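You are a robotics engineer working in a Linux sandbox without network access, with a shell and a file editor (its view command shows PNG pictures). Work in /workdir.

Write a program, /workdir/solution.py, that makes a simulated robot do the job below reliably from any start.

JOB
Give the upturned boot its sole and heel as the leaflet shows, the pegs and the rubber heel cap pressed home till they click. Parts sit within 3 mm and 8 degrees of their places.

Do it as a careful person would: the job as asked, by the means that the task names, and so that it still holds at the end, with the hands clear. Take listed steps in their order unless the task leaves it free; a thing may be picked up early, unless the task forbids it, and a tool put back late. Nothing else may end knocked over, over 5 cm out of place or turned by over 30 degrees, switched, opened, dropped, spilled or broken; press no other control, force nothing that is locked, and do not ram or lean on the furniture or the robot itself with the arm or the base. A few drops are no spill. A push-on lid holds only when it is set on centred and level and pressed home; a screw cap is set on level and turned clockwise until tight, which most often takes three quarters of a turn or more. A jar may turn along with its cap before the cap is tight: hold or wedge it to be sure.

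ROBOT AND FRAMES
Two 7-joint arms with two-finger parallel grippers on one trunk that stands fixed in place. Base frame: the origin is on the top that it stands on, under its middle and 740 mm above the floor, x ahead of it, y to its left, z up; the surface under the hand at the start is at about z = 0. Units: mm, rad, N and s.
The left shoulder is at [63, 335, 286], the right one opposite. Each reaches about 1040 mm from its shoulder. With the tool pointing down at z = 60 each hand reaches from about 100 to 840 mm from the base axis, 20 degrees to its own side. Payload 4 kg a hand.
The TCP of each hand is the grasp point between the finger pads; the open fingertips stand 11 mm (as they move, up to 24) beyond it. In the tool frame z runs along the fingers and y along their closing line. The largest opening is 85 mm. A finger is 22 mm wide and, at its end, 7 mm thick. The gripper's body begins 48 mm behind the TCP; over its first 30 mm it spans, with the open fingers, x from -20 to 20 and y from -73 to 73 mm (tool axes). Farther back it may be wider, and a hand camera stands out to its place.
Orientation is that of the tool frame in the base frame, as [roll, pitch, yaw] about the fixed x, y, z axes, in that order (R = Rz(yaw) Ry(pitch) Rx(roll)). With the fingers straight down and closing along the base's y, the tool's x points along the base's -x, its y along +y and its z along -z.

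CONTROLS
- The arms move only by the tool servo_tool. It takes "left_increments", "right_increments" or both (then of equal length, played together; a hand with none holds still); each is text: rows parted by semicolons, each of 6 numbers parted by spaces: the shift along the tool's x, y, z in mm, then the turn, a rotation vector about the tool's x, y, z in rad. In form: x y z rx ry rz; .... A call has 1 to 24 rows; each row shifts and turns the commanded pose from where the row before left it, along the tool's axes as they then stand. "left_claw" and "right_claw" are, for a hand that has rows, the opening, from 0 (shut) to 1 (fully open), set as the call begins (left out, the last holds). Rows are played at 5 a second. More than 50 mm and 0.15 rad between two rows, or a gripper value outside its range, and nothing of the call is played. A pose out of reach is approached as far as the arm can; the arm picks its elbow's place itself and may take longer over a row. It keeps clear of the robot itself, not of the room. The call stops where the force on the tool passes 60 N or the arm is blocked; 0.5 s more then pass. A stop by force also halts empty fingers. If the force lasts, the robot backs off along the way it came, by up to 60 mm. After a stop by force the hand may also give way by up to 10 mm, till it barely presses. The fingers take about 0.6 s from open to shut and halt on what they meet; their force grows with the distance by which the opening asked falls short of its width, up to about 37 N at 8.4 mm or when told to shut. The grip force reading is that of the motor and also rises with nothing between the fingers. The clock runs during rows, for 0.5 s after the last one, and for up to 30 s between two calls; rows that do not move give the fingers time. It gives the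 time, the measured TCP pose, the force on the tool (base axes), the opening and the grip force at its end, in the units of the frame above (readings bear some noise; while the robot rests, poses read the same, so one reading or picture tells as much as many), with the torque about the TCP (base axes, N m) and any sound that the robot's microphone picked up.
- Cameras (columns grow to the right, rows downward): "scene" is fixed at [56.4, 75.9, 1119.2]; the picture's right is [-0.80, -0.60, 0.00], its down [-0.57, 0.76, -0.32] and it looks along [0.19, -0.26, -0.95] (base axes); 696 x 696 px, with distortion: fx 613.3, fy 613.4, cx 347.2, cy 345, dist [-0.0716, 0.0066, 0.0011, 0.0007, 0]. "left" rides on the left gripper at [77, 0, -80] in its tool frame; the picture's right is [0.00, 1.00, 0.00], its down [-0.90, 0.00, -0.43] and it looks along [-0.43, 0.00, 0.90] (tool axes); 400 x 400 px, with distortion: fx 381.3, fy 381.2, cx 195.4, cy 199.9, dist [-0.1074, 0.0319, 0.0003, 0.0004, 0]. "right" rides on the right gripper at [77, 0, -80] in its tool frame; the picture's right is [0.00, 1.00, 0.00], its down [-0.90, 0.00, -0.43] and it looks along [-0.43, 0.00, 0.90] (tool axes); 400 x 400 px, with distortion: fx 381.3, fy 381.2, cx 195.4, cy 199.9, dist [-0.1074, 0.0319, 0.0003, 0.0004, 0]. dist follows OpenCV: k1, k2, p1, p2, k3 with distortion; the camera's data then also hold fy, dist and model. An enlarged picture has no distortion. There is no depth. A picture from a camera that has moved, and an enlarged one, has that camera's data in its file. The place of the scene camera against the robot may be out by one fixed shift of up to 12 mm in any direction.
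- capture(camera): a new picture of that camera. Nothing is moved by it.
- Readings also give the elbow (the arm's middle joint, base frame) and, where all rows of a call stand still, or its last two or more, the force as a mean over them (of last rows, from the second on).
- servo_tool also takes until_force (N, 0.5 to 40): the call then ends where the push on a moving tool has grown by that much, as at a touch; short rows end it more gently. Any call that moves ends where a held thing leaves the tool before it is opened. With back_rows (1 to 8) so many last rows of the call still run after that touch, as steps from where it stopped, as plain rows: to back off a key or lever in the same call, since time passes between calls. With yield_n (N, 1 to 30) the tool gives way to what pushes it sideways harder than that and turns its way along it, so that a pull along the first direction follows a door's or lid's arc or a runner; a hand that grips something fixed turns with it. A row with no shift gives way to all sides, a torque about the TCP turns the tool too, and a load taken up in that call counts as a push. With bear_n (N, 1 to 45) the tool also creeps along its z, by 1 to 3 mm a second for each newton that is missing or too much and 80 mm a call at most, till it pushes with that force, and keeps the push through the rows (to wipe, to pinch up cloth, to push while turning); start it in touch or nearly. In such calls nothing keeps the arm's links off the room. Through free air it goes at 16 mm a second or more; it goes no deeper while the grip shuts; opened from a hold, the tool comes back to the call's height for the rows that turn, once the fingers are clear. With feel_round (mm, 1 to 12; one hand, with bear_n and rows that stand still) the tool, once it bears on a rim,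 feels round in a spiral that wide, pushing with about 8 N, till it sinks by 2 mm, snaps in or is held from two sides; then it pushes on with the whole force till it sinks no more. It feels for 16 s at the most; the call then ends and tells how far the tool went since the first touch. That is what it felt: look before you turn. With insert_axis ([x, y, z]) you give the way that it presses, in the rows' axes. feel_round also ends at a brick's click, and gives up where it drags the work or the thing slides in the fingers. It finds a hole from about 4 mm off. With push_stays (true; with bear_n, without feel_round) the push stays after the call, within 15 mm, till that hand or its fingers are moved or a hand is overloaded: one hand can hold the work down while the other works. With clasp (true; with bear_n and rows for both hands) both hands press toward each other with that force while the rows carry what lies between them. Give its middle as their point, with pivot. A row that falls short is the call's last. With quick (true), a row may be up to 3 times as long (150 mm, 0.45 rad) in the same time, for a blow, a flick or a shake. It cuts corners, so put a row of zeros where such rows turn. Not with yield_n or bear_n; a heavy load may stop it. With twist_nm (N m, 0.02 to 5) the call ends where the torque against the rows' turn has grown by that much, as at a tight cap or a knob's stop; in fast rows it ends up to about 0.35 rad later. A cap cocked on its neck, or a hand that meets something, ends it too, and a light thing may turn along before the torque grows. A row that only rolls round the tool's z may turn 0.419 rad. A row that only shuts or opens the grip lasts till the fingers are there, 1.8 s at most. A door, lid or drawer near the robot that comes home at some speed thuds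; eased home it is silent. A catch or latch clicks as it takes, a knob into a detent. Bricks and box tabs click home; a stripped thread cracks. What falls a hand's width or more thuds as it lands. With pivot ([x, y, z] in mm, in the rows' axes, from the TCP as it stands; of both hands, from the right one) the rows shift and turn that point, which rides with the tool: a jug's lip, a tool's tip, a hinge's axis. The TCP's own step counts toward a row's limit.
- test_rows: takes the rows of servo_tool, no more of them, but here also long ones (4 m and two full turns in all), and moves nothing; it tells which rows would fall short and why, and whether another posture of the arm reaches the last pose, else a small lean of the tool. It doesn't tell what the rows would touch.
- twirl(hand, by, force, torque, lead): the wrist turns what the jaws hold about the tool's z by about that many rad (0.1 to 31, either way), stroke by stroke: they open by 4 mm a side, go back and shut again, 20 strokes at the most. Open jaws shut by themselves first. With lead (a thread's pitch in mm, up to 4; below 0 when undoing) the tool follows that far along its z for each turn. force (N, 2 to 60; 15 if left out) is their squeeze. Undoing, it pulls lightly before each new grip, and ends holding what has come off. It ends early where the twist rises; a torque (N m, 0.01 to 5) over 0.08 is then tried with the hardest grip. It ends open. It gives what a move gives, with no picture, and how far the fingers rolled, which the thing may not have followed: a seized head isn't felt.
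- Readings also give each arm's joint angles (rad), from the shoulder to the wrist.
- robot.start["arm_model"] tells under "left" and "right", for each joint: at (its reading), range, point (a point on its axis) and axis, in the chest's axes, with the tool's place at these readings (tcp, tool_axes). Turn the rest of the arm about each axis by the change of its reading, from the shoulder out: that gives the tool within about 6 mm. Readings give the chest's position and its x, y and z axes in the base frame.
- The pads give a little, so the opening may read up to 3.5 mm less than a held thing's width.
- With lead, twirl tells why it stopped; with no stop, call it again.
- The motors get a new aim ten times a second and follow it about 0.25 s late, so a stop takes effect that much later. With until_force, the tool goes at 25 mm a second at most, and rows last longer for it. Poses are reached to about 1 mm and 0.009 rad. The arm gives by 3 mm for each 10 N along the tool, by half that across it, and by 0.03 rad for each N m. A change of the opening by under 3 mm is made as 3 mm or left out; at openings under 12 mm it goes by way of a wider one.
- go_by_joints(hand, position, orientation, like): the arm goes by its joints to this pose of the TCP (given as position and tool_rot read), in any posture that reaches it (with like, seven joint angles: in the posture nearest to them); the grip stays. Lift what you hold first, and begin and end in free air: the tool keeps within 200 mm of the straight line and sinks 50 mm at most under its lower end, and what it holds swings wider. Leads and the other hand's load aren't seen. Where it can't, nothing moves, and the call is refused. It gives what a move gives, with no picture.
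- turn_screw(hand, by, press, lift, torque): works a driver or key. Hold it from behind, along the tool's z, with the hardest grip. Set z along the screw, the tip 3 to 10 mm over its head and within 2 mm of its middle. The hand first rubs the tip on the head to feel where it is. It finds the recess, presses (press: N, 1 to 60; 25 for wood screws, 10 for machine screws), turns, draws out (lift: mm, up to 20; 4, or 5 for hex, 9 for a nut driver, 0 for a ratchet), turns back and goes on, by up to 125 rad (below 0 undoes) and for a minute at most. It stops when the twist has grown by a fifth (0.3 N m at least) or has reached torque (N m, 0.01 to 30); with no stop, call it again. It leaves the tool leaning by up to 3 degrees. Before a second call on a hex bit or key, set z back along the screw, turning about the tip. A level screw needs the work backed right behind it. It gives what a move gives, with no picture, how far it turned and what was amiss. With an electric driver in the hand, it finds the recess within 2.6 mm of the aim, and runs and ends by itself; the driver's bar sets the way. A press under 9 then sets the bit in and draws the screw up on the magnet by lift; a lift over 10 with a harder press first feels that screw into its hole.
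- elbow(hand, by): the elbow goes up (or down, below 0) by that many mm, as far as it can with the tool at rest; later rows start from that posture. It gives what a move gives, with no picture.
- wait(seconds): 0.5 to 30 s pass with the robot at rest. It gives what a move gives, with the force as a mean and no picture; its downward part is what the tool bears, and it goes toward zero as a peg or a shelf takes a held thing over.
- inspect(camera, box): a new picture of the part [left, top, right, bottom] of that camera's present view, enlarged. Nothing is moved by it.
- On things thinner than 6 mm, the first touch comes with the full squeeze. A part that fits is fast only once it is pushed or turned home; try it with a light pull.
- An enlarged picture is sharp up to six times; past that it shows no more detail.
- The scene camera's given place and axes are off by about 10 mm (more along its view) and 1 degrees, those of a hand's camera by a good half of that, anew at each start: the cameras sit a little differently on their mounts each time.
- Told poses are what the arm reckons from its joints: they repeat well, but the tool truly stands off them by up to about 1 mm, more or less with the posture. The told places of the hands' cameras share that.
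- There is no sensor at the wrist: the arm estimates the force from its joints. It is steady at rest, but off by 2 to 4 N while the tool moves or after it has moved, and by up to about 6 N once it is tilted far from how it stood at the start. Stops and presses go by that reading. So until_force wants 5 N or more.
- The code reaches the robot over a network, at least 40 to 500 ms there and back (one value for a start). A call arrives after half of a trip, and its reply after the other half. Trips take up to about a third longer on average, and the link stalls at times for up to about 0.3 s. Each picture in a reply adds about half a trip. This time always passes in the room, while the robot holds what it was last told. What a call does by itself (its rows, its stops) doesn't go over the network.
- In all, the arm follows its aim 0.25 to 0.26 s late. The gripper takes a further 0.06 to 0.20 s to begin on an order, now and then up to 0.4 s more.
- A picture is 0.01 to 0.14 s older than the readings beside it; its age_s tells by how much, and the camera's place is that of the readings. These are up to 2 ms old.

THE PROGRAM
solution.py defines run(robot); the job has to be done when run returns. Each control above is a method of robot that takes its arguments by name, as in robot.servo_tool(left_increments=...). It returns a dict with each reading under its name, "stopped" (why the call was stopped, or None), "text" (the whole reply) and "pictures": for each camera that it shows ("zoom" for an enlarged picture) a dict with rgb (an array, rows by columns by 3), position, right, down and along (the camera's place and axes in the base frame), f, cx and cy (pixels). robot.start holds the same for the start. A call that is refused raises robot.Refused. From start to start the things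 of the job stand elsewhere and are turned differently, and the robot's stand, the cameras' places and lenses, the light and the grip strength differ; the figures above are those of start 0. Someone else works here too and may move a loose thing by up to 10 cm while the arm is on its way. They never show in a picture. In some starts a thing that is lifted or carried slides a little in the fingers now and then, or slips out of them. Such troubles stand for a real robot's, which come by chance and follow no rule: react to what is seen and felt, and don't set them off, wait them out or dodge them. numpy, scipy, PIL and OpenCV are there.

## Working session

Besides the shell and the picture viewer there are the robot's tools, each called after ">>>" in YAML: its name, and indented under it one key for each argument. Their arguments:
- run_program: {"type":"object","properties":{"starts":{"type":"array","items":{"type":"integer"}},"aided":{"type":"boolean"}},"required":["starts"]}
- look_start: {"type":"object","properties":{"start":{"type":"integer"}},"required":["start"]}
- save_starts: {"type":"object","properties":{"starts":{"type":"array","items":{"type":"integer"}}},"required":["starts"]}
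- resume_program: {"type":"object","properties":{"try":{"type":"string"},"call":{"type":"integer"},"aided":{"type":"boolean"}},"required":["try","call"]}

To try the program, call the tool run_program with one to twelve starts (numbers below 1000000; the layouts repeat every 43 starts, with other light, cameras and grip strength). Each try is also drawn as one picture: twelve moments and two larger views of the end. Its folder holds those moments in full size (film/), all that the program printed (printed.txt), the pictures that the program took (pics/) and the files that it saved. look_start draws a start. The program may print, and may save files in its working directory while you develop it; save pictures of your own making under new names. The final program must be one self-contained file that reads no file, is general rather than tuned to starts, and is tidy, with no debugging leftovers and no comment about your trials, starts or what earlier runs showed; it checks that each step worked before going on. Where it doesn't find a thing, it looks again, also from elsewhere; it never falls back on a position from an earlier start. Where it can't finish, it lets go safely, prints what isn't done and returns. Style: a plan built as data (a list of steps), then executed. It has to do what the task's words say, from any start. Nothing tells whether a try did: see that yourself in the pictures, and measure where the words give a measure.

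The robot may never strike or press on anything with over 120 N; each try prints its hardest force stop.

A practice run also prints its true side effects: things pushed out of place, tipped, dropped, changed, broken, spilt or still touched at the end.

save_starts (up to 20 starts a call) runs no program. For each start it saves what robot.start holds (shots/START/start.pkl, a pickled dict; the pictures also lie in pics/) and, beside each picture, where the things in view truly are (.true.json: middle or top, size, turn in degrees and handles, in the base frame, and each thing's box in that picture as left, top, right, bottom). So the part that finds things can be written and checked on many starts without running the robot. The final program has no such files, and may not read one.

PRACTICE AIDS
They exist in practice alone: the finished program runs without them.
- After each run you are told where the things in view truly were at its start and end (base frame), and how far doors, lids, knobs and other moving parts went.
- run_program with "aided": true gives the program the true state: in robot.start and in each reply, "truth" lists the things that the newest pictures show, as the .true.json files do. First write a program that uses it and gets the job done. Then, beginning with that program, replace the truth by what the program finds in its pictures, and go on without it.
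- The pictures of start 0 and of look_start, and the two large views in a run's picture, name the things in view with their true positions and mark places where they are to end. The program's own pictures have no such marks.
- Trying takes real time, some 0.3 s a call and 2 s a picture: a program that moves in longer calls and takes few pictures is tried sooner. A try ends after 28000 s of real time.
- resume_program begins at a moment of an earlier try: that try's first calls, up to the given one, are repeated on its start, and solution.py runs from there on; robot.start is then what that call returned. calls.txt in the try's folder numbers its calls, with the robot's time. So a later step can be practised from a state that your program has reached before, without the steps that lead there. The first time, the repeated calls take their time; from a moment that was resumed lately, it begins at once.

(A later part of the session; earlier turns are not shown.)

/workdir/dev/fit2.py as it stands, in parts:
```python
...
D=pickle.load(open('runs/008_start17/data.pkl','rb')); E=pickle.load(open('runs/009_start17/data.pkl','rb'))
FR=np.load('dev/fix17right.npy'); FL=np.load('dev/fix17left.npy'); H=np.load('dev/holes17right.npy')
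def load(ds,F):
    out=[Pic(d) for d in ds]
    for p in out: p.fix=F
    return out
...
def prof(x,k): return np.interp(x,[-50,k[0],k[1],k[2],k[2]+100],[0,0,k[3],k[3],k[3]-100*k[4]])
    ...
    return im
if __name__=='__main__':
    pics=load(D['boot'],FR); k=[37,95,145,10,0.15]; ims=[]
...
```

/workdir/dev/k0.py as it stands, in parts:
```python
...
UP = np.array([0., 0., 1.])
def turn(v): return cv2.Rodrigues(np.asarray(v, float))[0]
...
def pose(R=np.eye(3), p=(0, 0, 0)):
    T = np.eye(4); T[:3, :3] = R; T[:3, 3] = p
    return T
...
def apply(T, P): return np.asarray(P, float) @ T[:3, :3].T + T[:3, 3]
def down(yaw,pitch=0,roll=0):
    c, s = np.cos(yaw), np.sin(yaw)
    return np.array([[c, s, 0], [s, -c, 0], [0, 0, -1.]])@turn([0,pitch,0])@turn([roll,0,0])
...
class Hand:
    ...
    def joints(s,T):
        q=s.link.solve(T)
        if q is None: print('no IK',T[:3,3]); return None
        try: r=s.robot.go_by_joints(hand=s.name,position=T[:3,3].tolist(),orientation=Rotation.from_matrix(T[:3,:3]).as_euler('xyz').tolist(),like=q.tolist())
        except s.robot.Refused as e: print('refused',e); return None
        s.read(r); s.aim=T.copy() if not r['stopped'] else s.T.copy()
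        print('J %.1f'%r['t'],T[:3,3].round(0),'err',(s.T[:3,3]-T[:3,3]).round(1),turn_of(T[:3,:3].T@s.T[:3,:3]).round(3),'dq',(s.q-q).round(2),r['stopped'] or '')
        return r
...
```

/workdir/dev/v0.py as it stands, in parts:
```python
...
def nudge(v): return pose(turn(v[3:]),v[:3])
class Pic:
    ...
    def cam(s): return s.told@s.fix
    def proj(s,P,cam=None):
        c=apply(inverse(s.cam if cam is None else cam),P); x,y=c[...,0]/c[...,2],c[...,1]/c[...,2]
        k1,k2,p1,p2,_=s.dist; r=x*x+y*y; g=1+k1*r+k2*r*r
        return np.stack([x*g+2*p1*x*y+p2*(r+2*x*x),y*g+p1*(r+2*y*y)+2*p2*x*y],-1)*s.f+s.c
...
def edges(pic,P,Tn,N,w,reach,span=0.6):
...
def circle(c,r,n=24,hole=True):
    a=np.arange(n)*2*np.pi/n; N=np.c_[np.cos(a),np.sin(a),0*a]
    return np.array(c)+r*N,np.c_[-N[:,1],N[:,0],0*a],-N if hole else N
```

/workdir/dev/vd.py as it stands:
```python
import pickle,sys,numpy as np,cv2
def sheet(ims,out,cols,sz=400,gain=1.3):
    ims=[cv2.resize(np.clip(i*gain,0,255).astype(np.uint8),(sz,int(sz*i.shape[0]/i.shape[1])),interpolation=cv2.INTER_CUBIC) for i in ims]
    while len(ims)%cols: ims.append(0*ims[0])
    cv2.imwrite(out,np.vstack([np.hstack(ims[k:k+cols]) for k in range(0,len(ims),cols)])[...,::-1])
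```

View /workdir/pics/a.png

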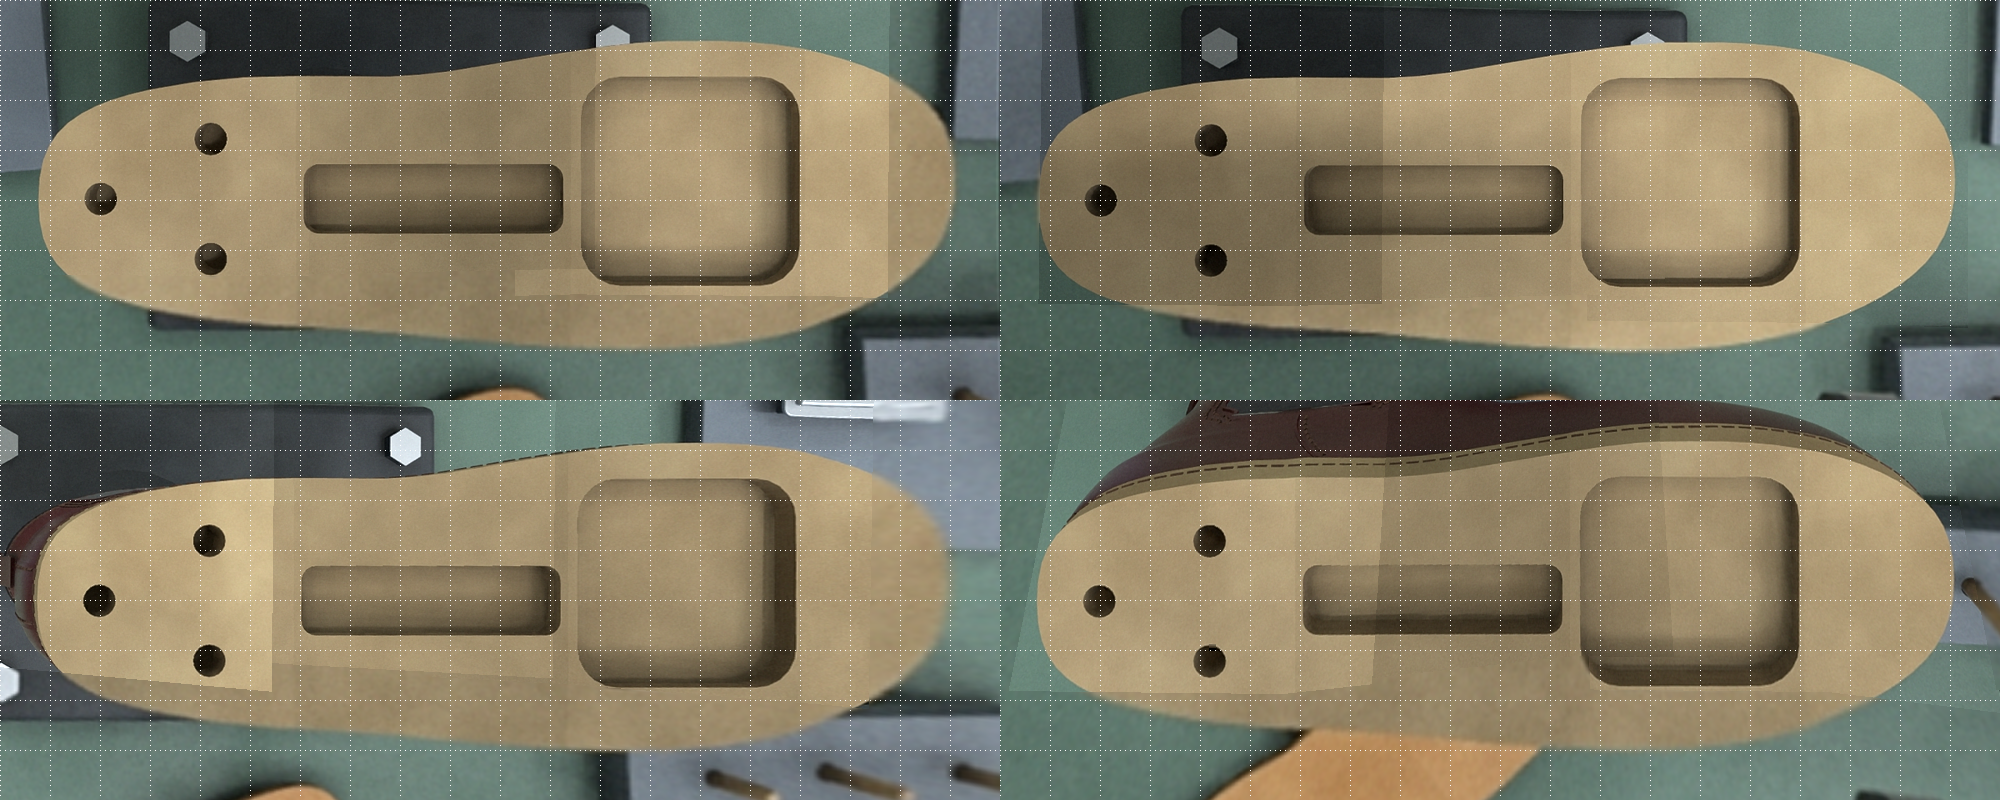

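```bash
cd /workdir; cat > dev/fit3.py <<'E'
import sys; sys.path.insert(0,'dev')
from fit2 import *
C0=np.array([(-12.2,0),(-10.6,-9),(-5,-15.5),(5,-20.5),(20,-23.6),(40,-25.4),(58,-26.6),(76,-28.4),(94,-29.8),(112,-30),(130,-28),(146,-23.3),(158,-17.3),(166,-10),(170.6,0),(170,10),(165,19),(156,25.6),(142,30.3),(126,31.7),(110,31),(94,28.8),(78,26.3),(66,25),(56,24.7),(40,24.6),(20,23.4),(5,20.5),(-5,15.5),(-10.6,9)],float)
def spline(C,n,grow=0):
    Cc=np.r_[C,C[:1]]; t=np.r_[0,np.cumsum(np.linalg.norm(np.diff(Cc,axis=0),axis=1))]; s=CubicSpline(t,Cc,bc_type='periodic')
    u=np.arange(n)*t[-1]/n; T=s(u,1); T/=np.linalg.norm(T,axis=1,keepdims=True); N=np.c_[T[:,1],-T[:,0]]
    return s(u)+grow*N,T,N
def rrect(x0,x1,y0,y1,r,ns=8,nc=3):
    P=[];N=[]
    cs=[(x1-r,y0+r),(x1-r,y1-r),(x0+r,y1-r),(x0+r,y0+r)]
    for i,c in enumerate(cs):
        for a in (i-1+(np.arange(nc)+0.5)/nc)*np.pi/2:
            n=np.array([np.cos(a),np.sin(a)]); P.append(c+r*n); N.append(n)
        a=i*np.pi/2; n=np.array([np.cos(a),np.sin(a)])
        for f in (np.arange(ns)+0.5)/ns: P.append(np.array(c)*(1-f)+np.array(cs[(i+1)%4])*f+r*n); N.append(n)
    N=np.array(N); return np.array(P),np.c_[-N[:,1],N[:,0]],N
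def lift3(c,zf):
    P,T,N=c; z=zf(P[:,0]); dz=(zf(P[:,0]+0.01)-z)/0.01
    return np.c_[P,z],np.c_[T,T[:,0]*dz],np.c_[N,N[:,0]*dz]
def cat(cs): return [np.vstack([c[i] for c in cs]) for i in range(3)]
def holes(r,z=0,dx=0): return cat([circle([x+dx,y,z],r,16) for x,y in((0,0),(22,12),(22,-12))])
def bundle(groups,model,x,T0,w,reaches,sig=(0.3,0.001),prior=None):
    "groups: list of lists of pics sharing a nuisance; model(x)->(P,T,N,thick)"
    nx=len(x); z=np.r_[x,np.zeros(6+6*len(groups))]; z0=z.copy()
    for reach in reaches:
        P,Tn,N,th=model(z[:nx]); T=T0@nudge(z[nx:nx+6]); obs=[]
        for gi,g in enumerate(groups):
            for p in g:
                Tg=T@nudge(z[nx+6+6*gi:][:6]); W=apply(Tg,P); Nw=N@Tg[:3,:3].T
                facing=np.sum(Nw*(p.cam[:3,3]-W),1)>0
                low=facing*(th>0); W=apply(Tg,P-np.outer(low*th,UP))
                e,n,m,sc=edges(p,W,Tn@Tg[:3,:3].T,Nw,w,reach)
                ok=(m>0.25*np.percentile(m,80))&(m>0.5)&~(facing&(th<0))
                obs.append((gi,p,e[ok],n[ok],ok,sc,low))
        def res(z):
            P,Tn,N,th=model(z[:nx]); T=T0@nudge(z[nx:nx+6]); out=[]
            for gi,p,e,n,ok,sc,low in obs:
                W=apply(T@nudge(z[nx+6+6*gi:][:6]),(P-np.outer(low*th,UP))[ok])
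                out.append(np.sum((p.proj(W)-e)*n,1)/sc/(0.08 if p.d['kind']=='zoom' else 0.25))
            out.append((z[nx+6:].reshape(-1,6)/np.repeat(sig,3)).ravel()*3); out.append((z-z0)[:nx]*0.05)
            if prior: out.append(prior(z[:nx],z[nx:nx+6]))
            return np.concatenate(out)
        r=least_squares(res,z,loss='soft_l1',max_nfev=12,x_scale='jac'); z=r.x
    print('rms',np.median(np.abs(r.fun)).round(2),len(r.fun))
    return z[:nx],T0@nudge(z[nx:nx+6])
def normals(C):
    T=np.roll(C,-1,0)-np.roll(C,1,0); T/=np.linalg.norm(T,axis=1,keepdims=True); return np.c_[T[:,1],-T[:,0]]
if __name__=='__main__':
    pics=load(D['boot'],FR); groups=[pics[i+1:i+4] for i in range(0,48,4)]
    def model(x):
        C=C0+normals(C0)*x[15:,None]; k=[39.3,94,141,x[0],x[1]]; zf=lambda X:prof(X,k)
        o=lift3(spline(C,120),zf); a=lift3(rrect(*x[2:7]),zf); b=lift3(rrect(*x[7:12]),zf); h=holes(x[12])
        a=(a[0],a[1],-a[2]); b=(b[0],b[1],-b[2])
        P,T,N=cat([o,a,b,h]); th=np.zeros(len(P)); th[:120]=-1
        return P,T,N,th
    x=np.r_[9.5,0.15,40.7,92.6,-7,7,3,96.2,139.8,-17,24.7,8,3.3,0,0,np.zeros(len(C0))]
    x,T=bundle(groups,model,x,B,[1,0,0],(1.5,0.6,0.4))
    print(x[:13].round(3)); print(T.round(4)); C=C0+normals(C0)*x[15:,None]; print(C.round(1).tolist())
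    pickle.dump((x,T,C),open('dev/boot17.pkl','wb'))
E
time python3 dev/fit3.py
```

```text
rms 0.17 2605
[  9.416   0.136  40.547  92.48   -6.957   6.969   3.164  96.06  139.999 -17.461  24.474   8.246   3.183]
[[  0.0002   1.       0.0008 316.4951]
 [ -1.       0.0002  -0.0011 126.8079]
 [ -0.0011  -0.0008   1.     142.9213]
 [  0.       0.       0.       1.    ]]
[[-12.4, 0.0], [-11.0, -9.2], [-5.4, -16.1], [5.0, -20.6], [20.0, -23.7], [40.0, -25.7], [58.0, -26.9], [76.0, -28.5], [94.0, -29.8], [112.0, -30.1], [130.1, -28.5], [146.4, -24.3], [158.6, -18.2], [167.0, -10.7], [171.0, -0.1], [170.6, 10.2], [165.5, 19.4], [155.9, 25.4], [141.9, 29.8], [126.0, 31.5], [110.0, 31.4], [93.9, 29.5], [77.9, 26.9], [66.0, 25.1], [56.0, 24.5], [40.0, 24.6], [20.0, 23.5], [5.0, 20.7], [-5.4, 16.1], [-11.0, 9.2]]
real	0m10.317s
user	0m12.273s
sys	0m0.252s
```

```bash
cd /workdir; cat > dev/fit4.py <<'E'
import sys; sys.path.insert(0,'dev')
from fit3 import *
xb,TB,C=pickle.load(open('dev/boot17.pkl','rb')); K=[39.3,94,141,9.42,0.136]
def place(c,yaw,tilt,ctr):
    R=turn([0,0,np.radians(yaw)])@turn([0,np.radians(tilt),0]); return pose(R,np.array(c)-R@ctr)
ims=[]
def draw(p,T,P):
    im=p.rgb.copy()
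    for u in p.proj(apply(T,P)): cv2.circle(im,tuple(np.round(u*8).astype(int).tolist()),6,(0,255,255),-1,cv2.LINE_AA,3)
    ims.append(im)
def sole(x):
    zf=lambda X:prof(X,[39.3,94,141,x[3],x[4]])+x[1]
    P,T,N=cat([lift3(spline(C,100,x[0]),zf),holes(x[2],x[1])]); th=np.zeros(len(P)); th[:100]=x[1]
    return P,T,N,th
pics=load(D['midsole'],FR); g=[pics[i:i+3] for i in range(0,15,3)]
x,T=bundle(g,sole,np.array([1.3,3,3.5,9.4,0.136]),place([174,90,5],-56,2,[79.3,0.7,7]),[1,-0.5,-0.5],(3,1.5,0.6)); print('mid',x.round(3),T.round(3),apply(T,[79.3,0.7,7])); draw(pics[1],T,sole(x)[0]);draw(pics[14],T,sole(x)[0])
pics=load(E['outsole'],FL); g=[pics[i:i+3] for i in range(0,15,3)]
def sole2(x):
    P,T,N,th=sole(x); N[100:]*=1; return P[:100],T[:100],N[:100],th[:100]
x,T=bundle(g,sole2,np.array([1.3,4,3.5,9.4,0.136]),place([291,307,12],52,-3,[79.3,0.7,7]),[0,-1,0],(4,2,0.8)); print('out',x.round(3),T.round(3),apply(T,[79.3,0.7,7])); draw(pics[1],T,sole(x)[0]);draw(pics[14],T,sole(x)[0])
def heel(grow,cut,z):
    P,T,N=spline(C,200,grow); i=np.r_[np.arange(150,200),np.arange(0,50)]; i=i[P[i,0]<33]
    y0=np.interp(cut,P[:60,0],P[:60,1]); y1=np.interp(cut,P[:140:-1,0],P[:140:-1,1])
    i=np.r_[np.arange(176,200),np.arange(0,25)]
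    f=np.linspace(0.08,0.92,12); Q=np.c_[cut+0*f,y0+(y1-y0)*f]
    return lift3((np.r_[P[i],Q],np.r_[T[i],np.tile([0,1],(12,1))],np.r_[N[i],np.tile([1,0],(12,1))]),lambda X:0*X+z),y1-y0
for n,c,w in (('brown',[465,-338],[1,0,-1]),('cream',[473,-169],[1,0,-0.5]),('red',[469,-254],[1,0,-1]),('cap',[365,-335],[0,-0.5,-0.5])):
    pics=load(D[n],FR)
    def m(x):
        o,wd=heel(x[0],x[3],x[1]); P,T,N=cat([o,holes(x[2],x[1])]) if n!='cap' else o; th=np.zeros(len(P)); th[:len(o[0])]=x[1]
        return P,T,N,th
    x,T=bundle([[p] for p in pics],m,np.array([0,7 if n=='cap' else 4.5,3.5,36]),place(c+[17],-93,0,[12,0,0]),w,(3,1.5,0.6),prior=lambda x,v:v[3:5]*3000)
    print(n,x.round(2),'width',heel(x[0],x[3],0)[1].round(2),T[:3,3].round(2),np.degrees(np.arctan2(T[1,0],T[0,0])).round(2)); draw(pics[3],T,m(x)[0])
for n,c,w,x0 in (('cork',[369,-250],[1,0,-1],[21,20,7,4]),('shank',[373,-165],[0.3,0.4,0.3],[25,6,2,1.5])):
    pics=load(D[n],FR)
    def m(x):
        P,T,N=lift3(rrect(-x[0],x[0],-x[1],x[1],x[2]),lambda X:0*X+x[3]); return P,T,N,np.full(len(P),x[3] if n=='cork' else 0)
    x,T=bundle([[p] for p in pics],m,np.array(x0,float),place(c+[17],-93,0,[0,0,0]),w,(2,1,0.6),prior=lambda x,v:v[3:5]*3000)
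    print(n,x.round(2),T[:3,3].round(2),np.degrees(np.arctan2(T[1,0],T[0,0])).round(2)); draw(pics[3],T,m(x)[0])
sheet(ims,'pics/a.png',5,380)
E
time python3 dev/fit4.py
```

```text
rms 0.61 1496
mid [ 1.455 -0.002  3.467  9.247  0.148] [[  0.559   0.829   0.02  127.973]
 [ -0.828   0.559  -0.035 156.529]
 [ -0.04    0.003   0.999   5.472]
 [  0.      0.      0.      1.   ]] [173.01016456  90.99230804   9.29832975]
rms 0.58 1006
out [1.629 2.126 3.5   9.71  0.119] [[  0.618  -0.783  -0.072 243.411]
 [  0.784   0.62   -0.001 244.594]
 [  0.046  -0.056   0.997   2.18 ]
 [  0.      0.      0.      1.   ]] [291.40282407 307.22849398  12.74730528]
rms 0.36 552
brown [ 0.51  4.3   3.54 35.78] width 50.94 [ 465.78 -326.08   16.73] -92.65
rms 0.48 560
cream [-0.33  4.24  3.57 35.92] width 49.29 [ 473.71 -156.36   17.24] -92.66
rms 0.36 564
red [-1.1   4.3   3.55 35.88] width 47.73 [ 469.67 -241.03   16.84] -92.64
rms 0.21 237
cap [-1.63  6.4   3.5  36.02] width 46.68 [ 365.53 -321.67   16.68] -92.65
rms 0.16 251
cork [20.99 19.98  8.31  3.84] [ 369.09 -249.35   16.63] -92.64
rms 0.27 211
shank [24.9   5.92  3.08  1.48] [ 373.05 -164.49   16.04] -92.69
real	0m8.358s
user	0m15.778s
sys	0m0.178s
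```

View /workdir/pics/a.png

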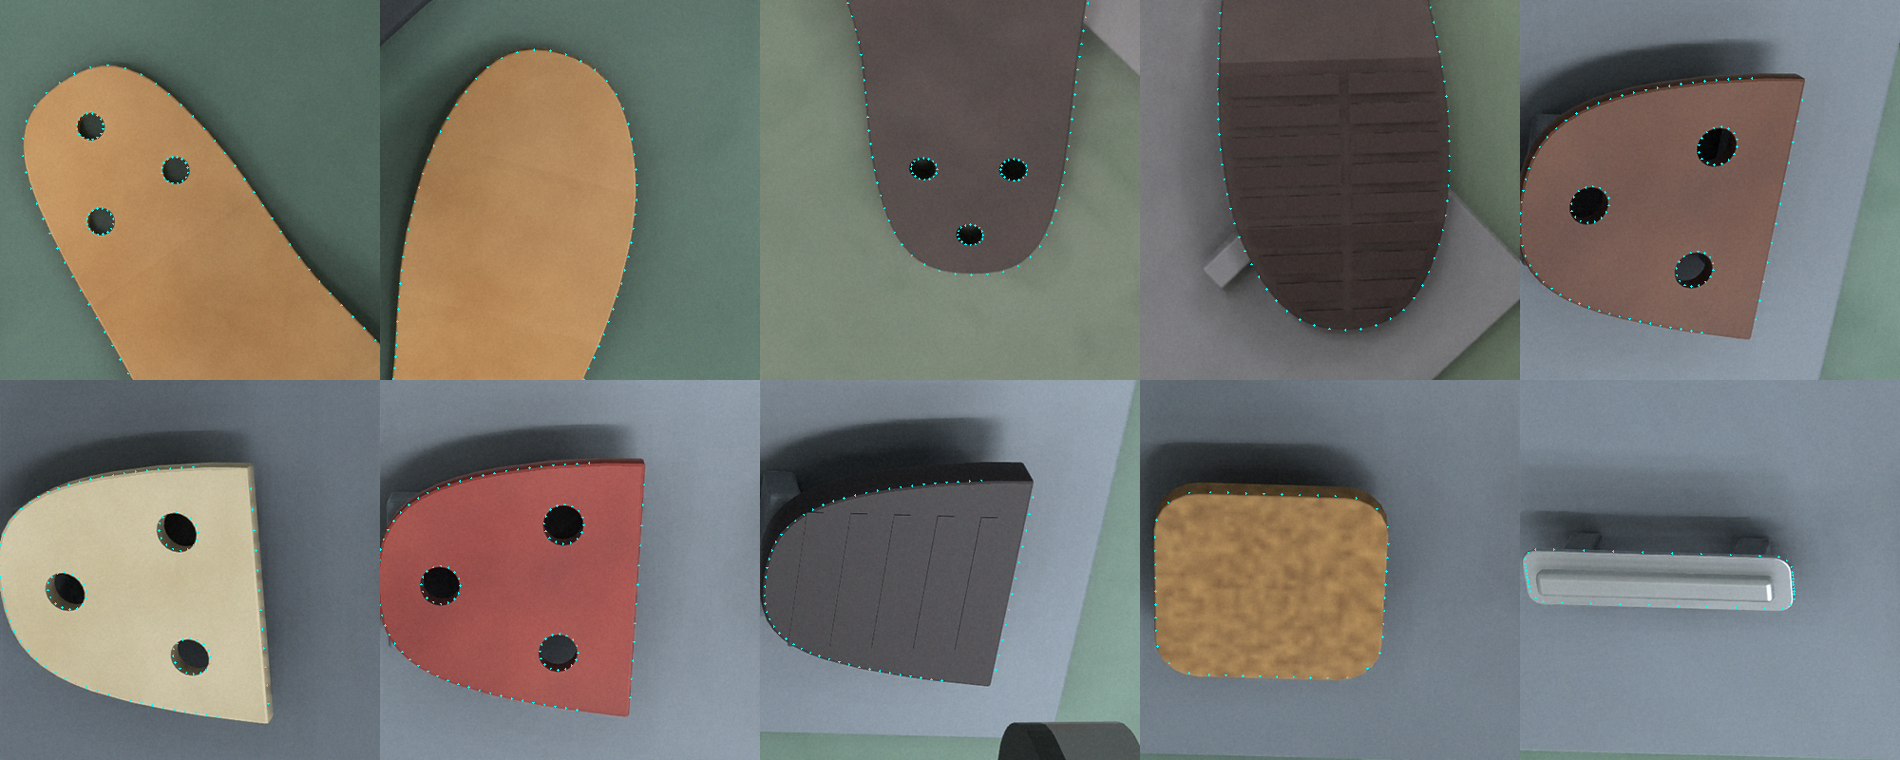

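```bash
cd /workdir
cat dev/k0.py > solution.py; cat >> solution.py <<'E'
def run(robot):
    L=Hand(robot,'left'); R=Hand(robot,'right'); data=[]
    def look(H,P,yaw,pitch):
        if H.joints(pose(down(np.radians(yaw),np.radians(pitch)),P)):
            data.append(dict(robot.capture(camera=H.name)['pictures'][H.name],kind=H.name,T=H.T.copy()))
    look(L,[400,130,470],0,10)
    look(R,[310,-280,470],0,20)
    look(L,[330,230,470],-90,12)
    look(R,[330,-120,470],0,10)
    pickle.dump(data,open('data.pkl','wb'))
E
sed -i "s/^        print('J %.1f'.*/        if r['stopped']: print(r['stopped'])/" solution.py
```

```text
(no output)
```

>>> run_program:
  starts: [2,7,9,12,33,41]

```text
start 2: the program ran to its end; ended at 26 s after 8 calls; force stops 0; side effects: none; picture: runs/010_start2/film.png
truly, at the start (base frame, mm): leather midsole middle [176.0, 141.0, 10.0], turned -127.0 degrees; rubber outsole middle [415.0, -115.0, 6.0], turned -104.0 degrees; brown heel lift middle [469.0, -479.0, 19.0], turned -81.0 degrees; cream heel lift middle [443.0, -312.0, 19.0], turned -81.0 degrees; red heel lift middle [456.0, -396.0, 19.0], turned -81.0 degrees; steel shank middle [345.0, -328.0, 19.0], turned -81.0 degrees; cork filler middle [358.0, -412.0, 19.0], turned -81.0 degrees; rubber heel cap middle [371.0, -496.0, 21.0], turned -81.0 degrees; leaflet middle [647.0, -154.0, 133.0], turned -89.0 degrees; heel board middle [402.0, -405.0, 9.0], turned -81.0 degrees; sole board middle [314.0, 136.0, 14.0], turned -92.0 degrees
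truly, at the end (base frame, mm): leather midsole middle [176.0, 141.0, 10.0], turned -127.0 degrees; rubber outsole middle [415.0, -115.0, 6.0], turned -104.0 degrees; brown heel lift middle [469.0, -479.0, 19.0], turned -81.0 degrees; cream heel lift middle [443.0, -312.0, 19.0], turned -81.0 degrees; red heel lift middle [456.0, -396.0, 19.0], turned -81.0 degrees; steel shank middle [345.0, -328.0, 19.0], turned -81.0 degrees; cork filler middle [358.0, -412.0, 19.0], turned -81.0 degrees; beech peg middle [219.0, -342.0, 21.0], turned -74.0 degrees; beech peg middle [230.0, -381.0, 21.0], turned -74.0 degrees; beech peg middle [241.0, -419.0, 21.0], turned -74.0 degrees; rubber heel cap middle [371.0, -496.0, 21.0], turned -81.0 degrees

start 7: the program ran to its end; ended at 30 s after 8 calls; force stops 0; side effects: none; picture: runs/010_start7/film.png
truly, at the start (base frame, mm): leather midsole middle [187.0, 153.0, 9.0], turned -152.0 degrees; rubber outsole middle [-169.0, 74.0, 11.0], turned -152.0 degrees; brown heel lift middle [460.0, -108.0, 19.0], turned -42.0 degrees; cream heel lift middle [333.0, 4.0, 19.0], turned -42.0 degrees; red heel lift middle [397.0, -52.0, 19.0], turned -42.0 degrees; steel shank middle [268.0, -71.0, 19.0], turned -42.0 degrees; cork filler middle [332.0, -127.0, 19.0], turned -42.0 degrees; beech peg middle [72.0, -124.0, 21.0], turned -33.0 degrees; beech peg middle [106.0, -145.0, 21.0], turned -33.0 degrees; beech peg middle [139.0, -167.0, 21.0], turned -33.0 degrees; rubber heel cap middle [395.0, -184.0, 21.0], turned -42.0 degrees; heel board middle [362.0, -94.0, 9.0], turned -42.0 degrees; leaflet middle [354.0, 272.0, 133.0], turned -45.0 degrees
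truly, at the end (base frame, mm): leather midsole middle [187.0, 153.0, 9.0], turned -152.0 degrees; rubber outsole middle [-169.0, 74.0, 11.0], turned -152.0 degrees; brown heel lift middle [460.0, -108.0, 19.0], turned -42.0 degrees; cream heel lift middle [333.0, 4.0, 19.0], turned -42.0 degrees; red heel lift middle [397.0, -52.0, 19.0], turned -42.0 degrees; steel shank middle [268.0, -71.0, 19.0], turned -42.0 degrees; cork filler middle [332.0, -127.0, 19.0], turned -42.0 degrees; beech peg middle [72.0, -124.0, 21.0], turned -33.0 degrees; beech peg middle [106.0, -145.0, 21.0], turned -33.0 degrees; beech peg middle [139.0, -167.0, 21.0], turned -33.0 degrees; rubber heel cap middle [395.0, -184.0, 21.0], turned -42.0 degrees; leaflet middle [354.0, 272.0, 133.0], turned -45.0 degrees

start 9: the program ran to its end; ended at 28 s after 8 calls; force stops 0; side effects: none; picture: runs/010_start9/film.png
truly, at the start (base frame, mm): leather midsole middle [403.0, 426.0, 25.0], turned -105.0 degrees; rubber outsole middle [210.0, 483.0, 9.0], turned -23.0 degrees; brown heel lift middle [477.0, -171.0, 19.0], turned -84.0 degrees; cream heel lift middle [461.0, -2.0, 19.0], turned -84.0 degrees; red heel lift middle [469.0, -87.0, 19.0], turned -84.0 degrees; steel shank middle [362.0, -13.0, 19.0], turned -84.0 degrees; cork filler middle [370.0, -97.0, 19.0], turned -84.0 degrees; beech peg middle [133.0, -7.0, 21.0], turned -53.0 degrees; beech peg middle [157.0, -39.0, 21.0], turned -53.0 degrees; beech peg middle [181.0, -71.0, 21.0], turned -53.0 degrees; rubber heel cap middle [378.0, -182.0, 21.0], turned -84.0 degrees; heel board middle [415.0, -93.0, 9.0], turned -84.0 degrees; leaflet middle [646.0, 187.0, 133.0], turned -89.0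 degrees; peg block middle [157.0, -39.0, 8.0], turned -53.0 degrees
truly, at the end (base frame, mm): leather midsole middle [403.0, 426.0, 25.0], turned -105.0 degrees; rubber outsole middle [210.0, 483.0, 9.0], turned -23.0 degrees; brown heel lift middle [477.0, -171.0, 19.0], turned -84.0 degrees; cream heel lift middle [461.0, -2.0, 19.0], turned -84.0 degrees; red heel lift middle [469.0, -87.0, 19.0], turned -84.0 degrees; steel shank middle [362.0, -13.0, 19.0], turned -84.0 degrees; cork filler middle [370.0, -97.0, 19.0], turned -84.0 degrees; beech peg middle [133.0, -7.0, 21.0], turned -53.0 degrees; beech peg middle [157.0, -39.0, 21.0], turned -53.0 degrees; beech peg middle [181.0, -71.0, 21.0], turned -53.0 degrees; rubber heel cap middle [378.0, -182.0, 21.0], turned -84.0 degrees

start 12: the program ran to its end; ended at 28 s after 8 calls; force stops 0; side effects: none; picture: runs/010_start12/film.png
truly, at the start (base frame, mm): leather midsole middle [259.0, 388.0, 15.0], turned -167.0 degrees; rubber outsole middle [236.0, 231.0, 24.0], turned 121.0 degrees; brown heel lift middle [459.0, -329.0, 19.0], turned -88.0 degrees; cream heel lift middle [454.0, -159.0, 19.0], turned -88.0 degrees; red heel lift middle [457.0, -245.0, 19.0], turned -88.0 degrees; steel shank middle [355.0, -163.0, 19.0], turned -88.0 degrees; cork filler middle [357.0, -248.0, 19.0], turned -88.0 degrees; rubber heel cap middle [359.0, -333.0, 21.0], turned -88.0 degrees; leaflet middle [633.0, 100.0, 133.0], turned -89.0 degrees; heel board middle [402.0, -247.0, 9.0], turned -88.0 degrees
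truly, at the end (base frame, mm): leather midsole middle [259.0, 388.0, 15.0], turned -167.0 degrees; rubber outsole middle [236.0, 231.0, 24.0], turned 121.0 degrees; brown heel lift middle [459.0, -329.0, 19.0], turned -88.0 degrees; cream heel lift middle [454.0, -159.0, 19.0], turned -88.0 degrees; red heel lift middle [457.0, -245.0, 19.0], turned -88.0 degrees; steel shank middle [355.0, -163.0, 19.0], turned -88.0 degrees; cork filler middle [357.0, -248.0, 19.0], turned -88.0 degrees; beech peg middle [171.0, -45.0, 21.0], turned -122.0 degrees; beech peg middle [150.0, -79.0, 21.0], turned -122.0 degrees; beech peg middle [129.0, -114.0, 21.0], turned -122.0 degrees; rubber heel cap middle [359.0, -333.0, 21.0], turned -88.0 degrees

start 33: the program ran to its end; ended at 27 s after 8 calls; force stops 0; side effects: none; picture: runs/010_start33/film.png
truly, at the start (base frame, mm): leather midsole middle [195.0, 142.0, 9.0], turned -131.0 degrees; rubber outsole middle [-137.0, 183.0, 18.0], turned 46.0 degrees; brown heel lift middle [494.0, -118.0, 19.0], turned -51.0 degrees; cream heel lift middle [387.0, 14.0, 19.0], turned -51.0 degrees; red heel lift middle [441.0, -53.0, 19.0], turned -51.0 degrees; steel shank middle [310.0, -50.0, 19.0], turned -51.0 degrees; cork filler middle [364.0, -116.0, 19.0], turned -51.0 degrees; rubber heel cap middle [416.0, -182.0, 21.0], turned -51.0 degrees; heel board middle [399.0, -87.0, 9.0], turned -51.0 degrees; leaflet middle [263.0, 358.0, 133.0], turned -44.0 degrees
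truly, at the end (base frame, mm): leather midsole middle [195.0, 142.0, 9.0], turned -131.0 degrees; rubber outsole middle [-137.0, 183.0, 18.0], turned 46.0 degrees; brown heel lift middle [494.0, -118.0, 19.0], turned -51.0 degrees; cream heel lift middle [387.0, 14.0, 19.0], turned -51.0 degrees; red heel lift middle [441.0, -53.0, 19.0], turned -51.0 degrees; steel shank middle [310.0, -50.0, 19.0], turned -51.0 degrees; cork filler middle [364.0, -116.0, 19.0], turned -51.0 degrees; beech peg middle [139.0, -99.0, 21.0], turned -44.0 degrees; beech peg middle [168.0, -127.0, 21.0], turned -44.0 degrees; beech peg middle [197.0, -155.0, 21.0], turned -44.0 degrees; rubber heel cap middle [416.0, -182.0, 21.0], turned -51.0 degrees; leaflet middle [263.0, 358.0, 133.0], turned -44.0 degrees

start 41: the program ran to its end; ended at 29 s after 8 calls; force stops 0; side effects: none; picture: runs/010_start41/film.png
truly, at the start (base frame, mm): leather midsole middle [384.0, 190.0, 15.0], turned -115.0 degrees; rubber outsole middle [149.0, 142.0, 10.0], turned 133.0 degrees; brown heel lift middle [477.0, -453.0, 19.0], turned -80.0 degrees; cream heel lift middle [448.0, -286.0, 19.0], turned -80.0 degrees; red heel lift middle [463.0, -370.0, 19.0], turned -80.0 degrees; steel shank middle [350.0, -304.0, 19.0], turned -80.0 degrees; cork filler middle [365.0, -388.0, 19.0], turned -80.0 degrees; beech peg middle [182.0, -328.0, 21.0], turned -112.0 degrees; beech peg middle [166.0, -365.0, 21.0], turned -112.0 degrees; beech peg middle [151.0, -402.0, 21.0], turned -112.0 degrees; rubber heel cap middle [379.0, -471.0, 21.0], turned -80.0 degrees; heel board middle [409.0, -380.0, 9.0], turned -80.0 degrees; leaflet middle [646.0, -135.0, 133.0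], turned -89.0 degrees
truly, at the end (base frame, mm): leather midsole middle [384.0, 190.0, 15.0], turned -115.0 degrees; rubber outsole middle [149.0, 142.0, 10.0], turned 133.0 degrees; brown heel lift middle [477.0, -453.0, 19.0], turned -80.0 degrees; cream heel lift middle [448.0, -286.0, 19.0], turned -80.0 degrees; red heel lift middle [463.0, -370.0, 19.0], turned -80.0 degrees; steel shank middle [350.0, -304.0, 19.0], turned -80.0 degrees; cork filler middle [365.0, -388.0, 19.0], turned -80.0 degrees; beech peg middle [182.0, -328.0, 21.0], turned -112.0 degrees; beech peg middle [166.0, -365.0, 21.0], turned -112.0 degrees; beech peg middle [151.0, -402.0, 21.0], turned -112.0 degrees; rubber heel cap middle [379.0, -471.0, 21.0], turned -80.0 degrees
```

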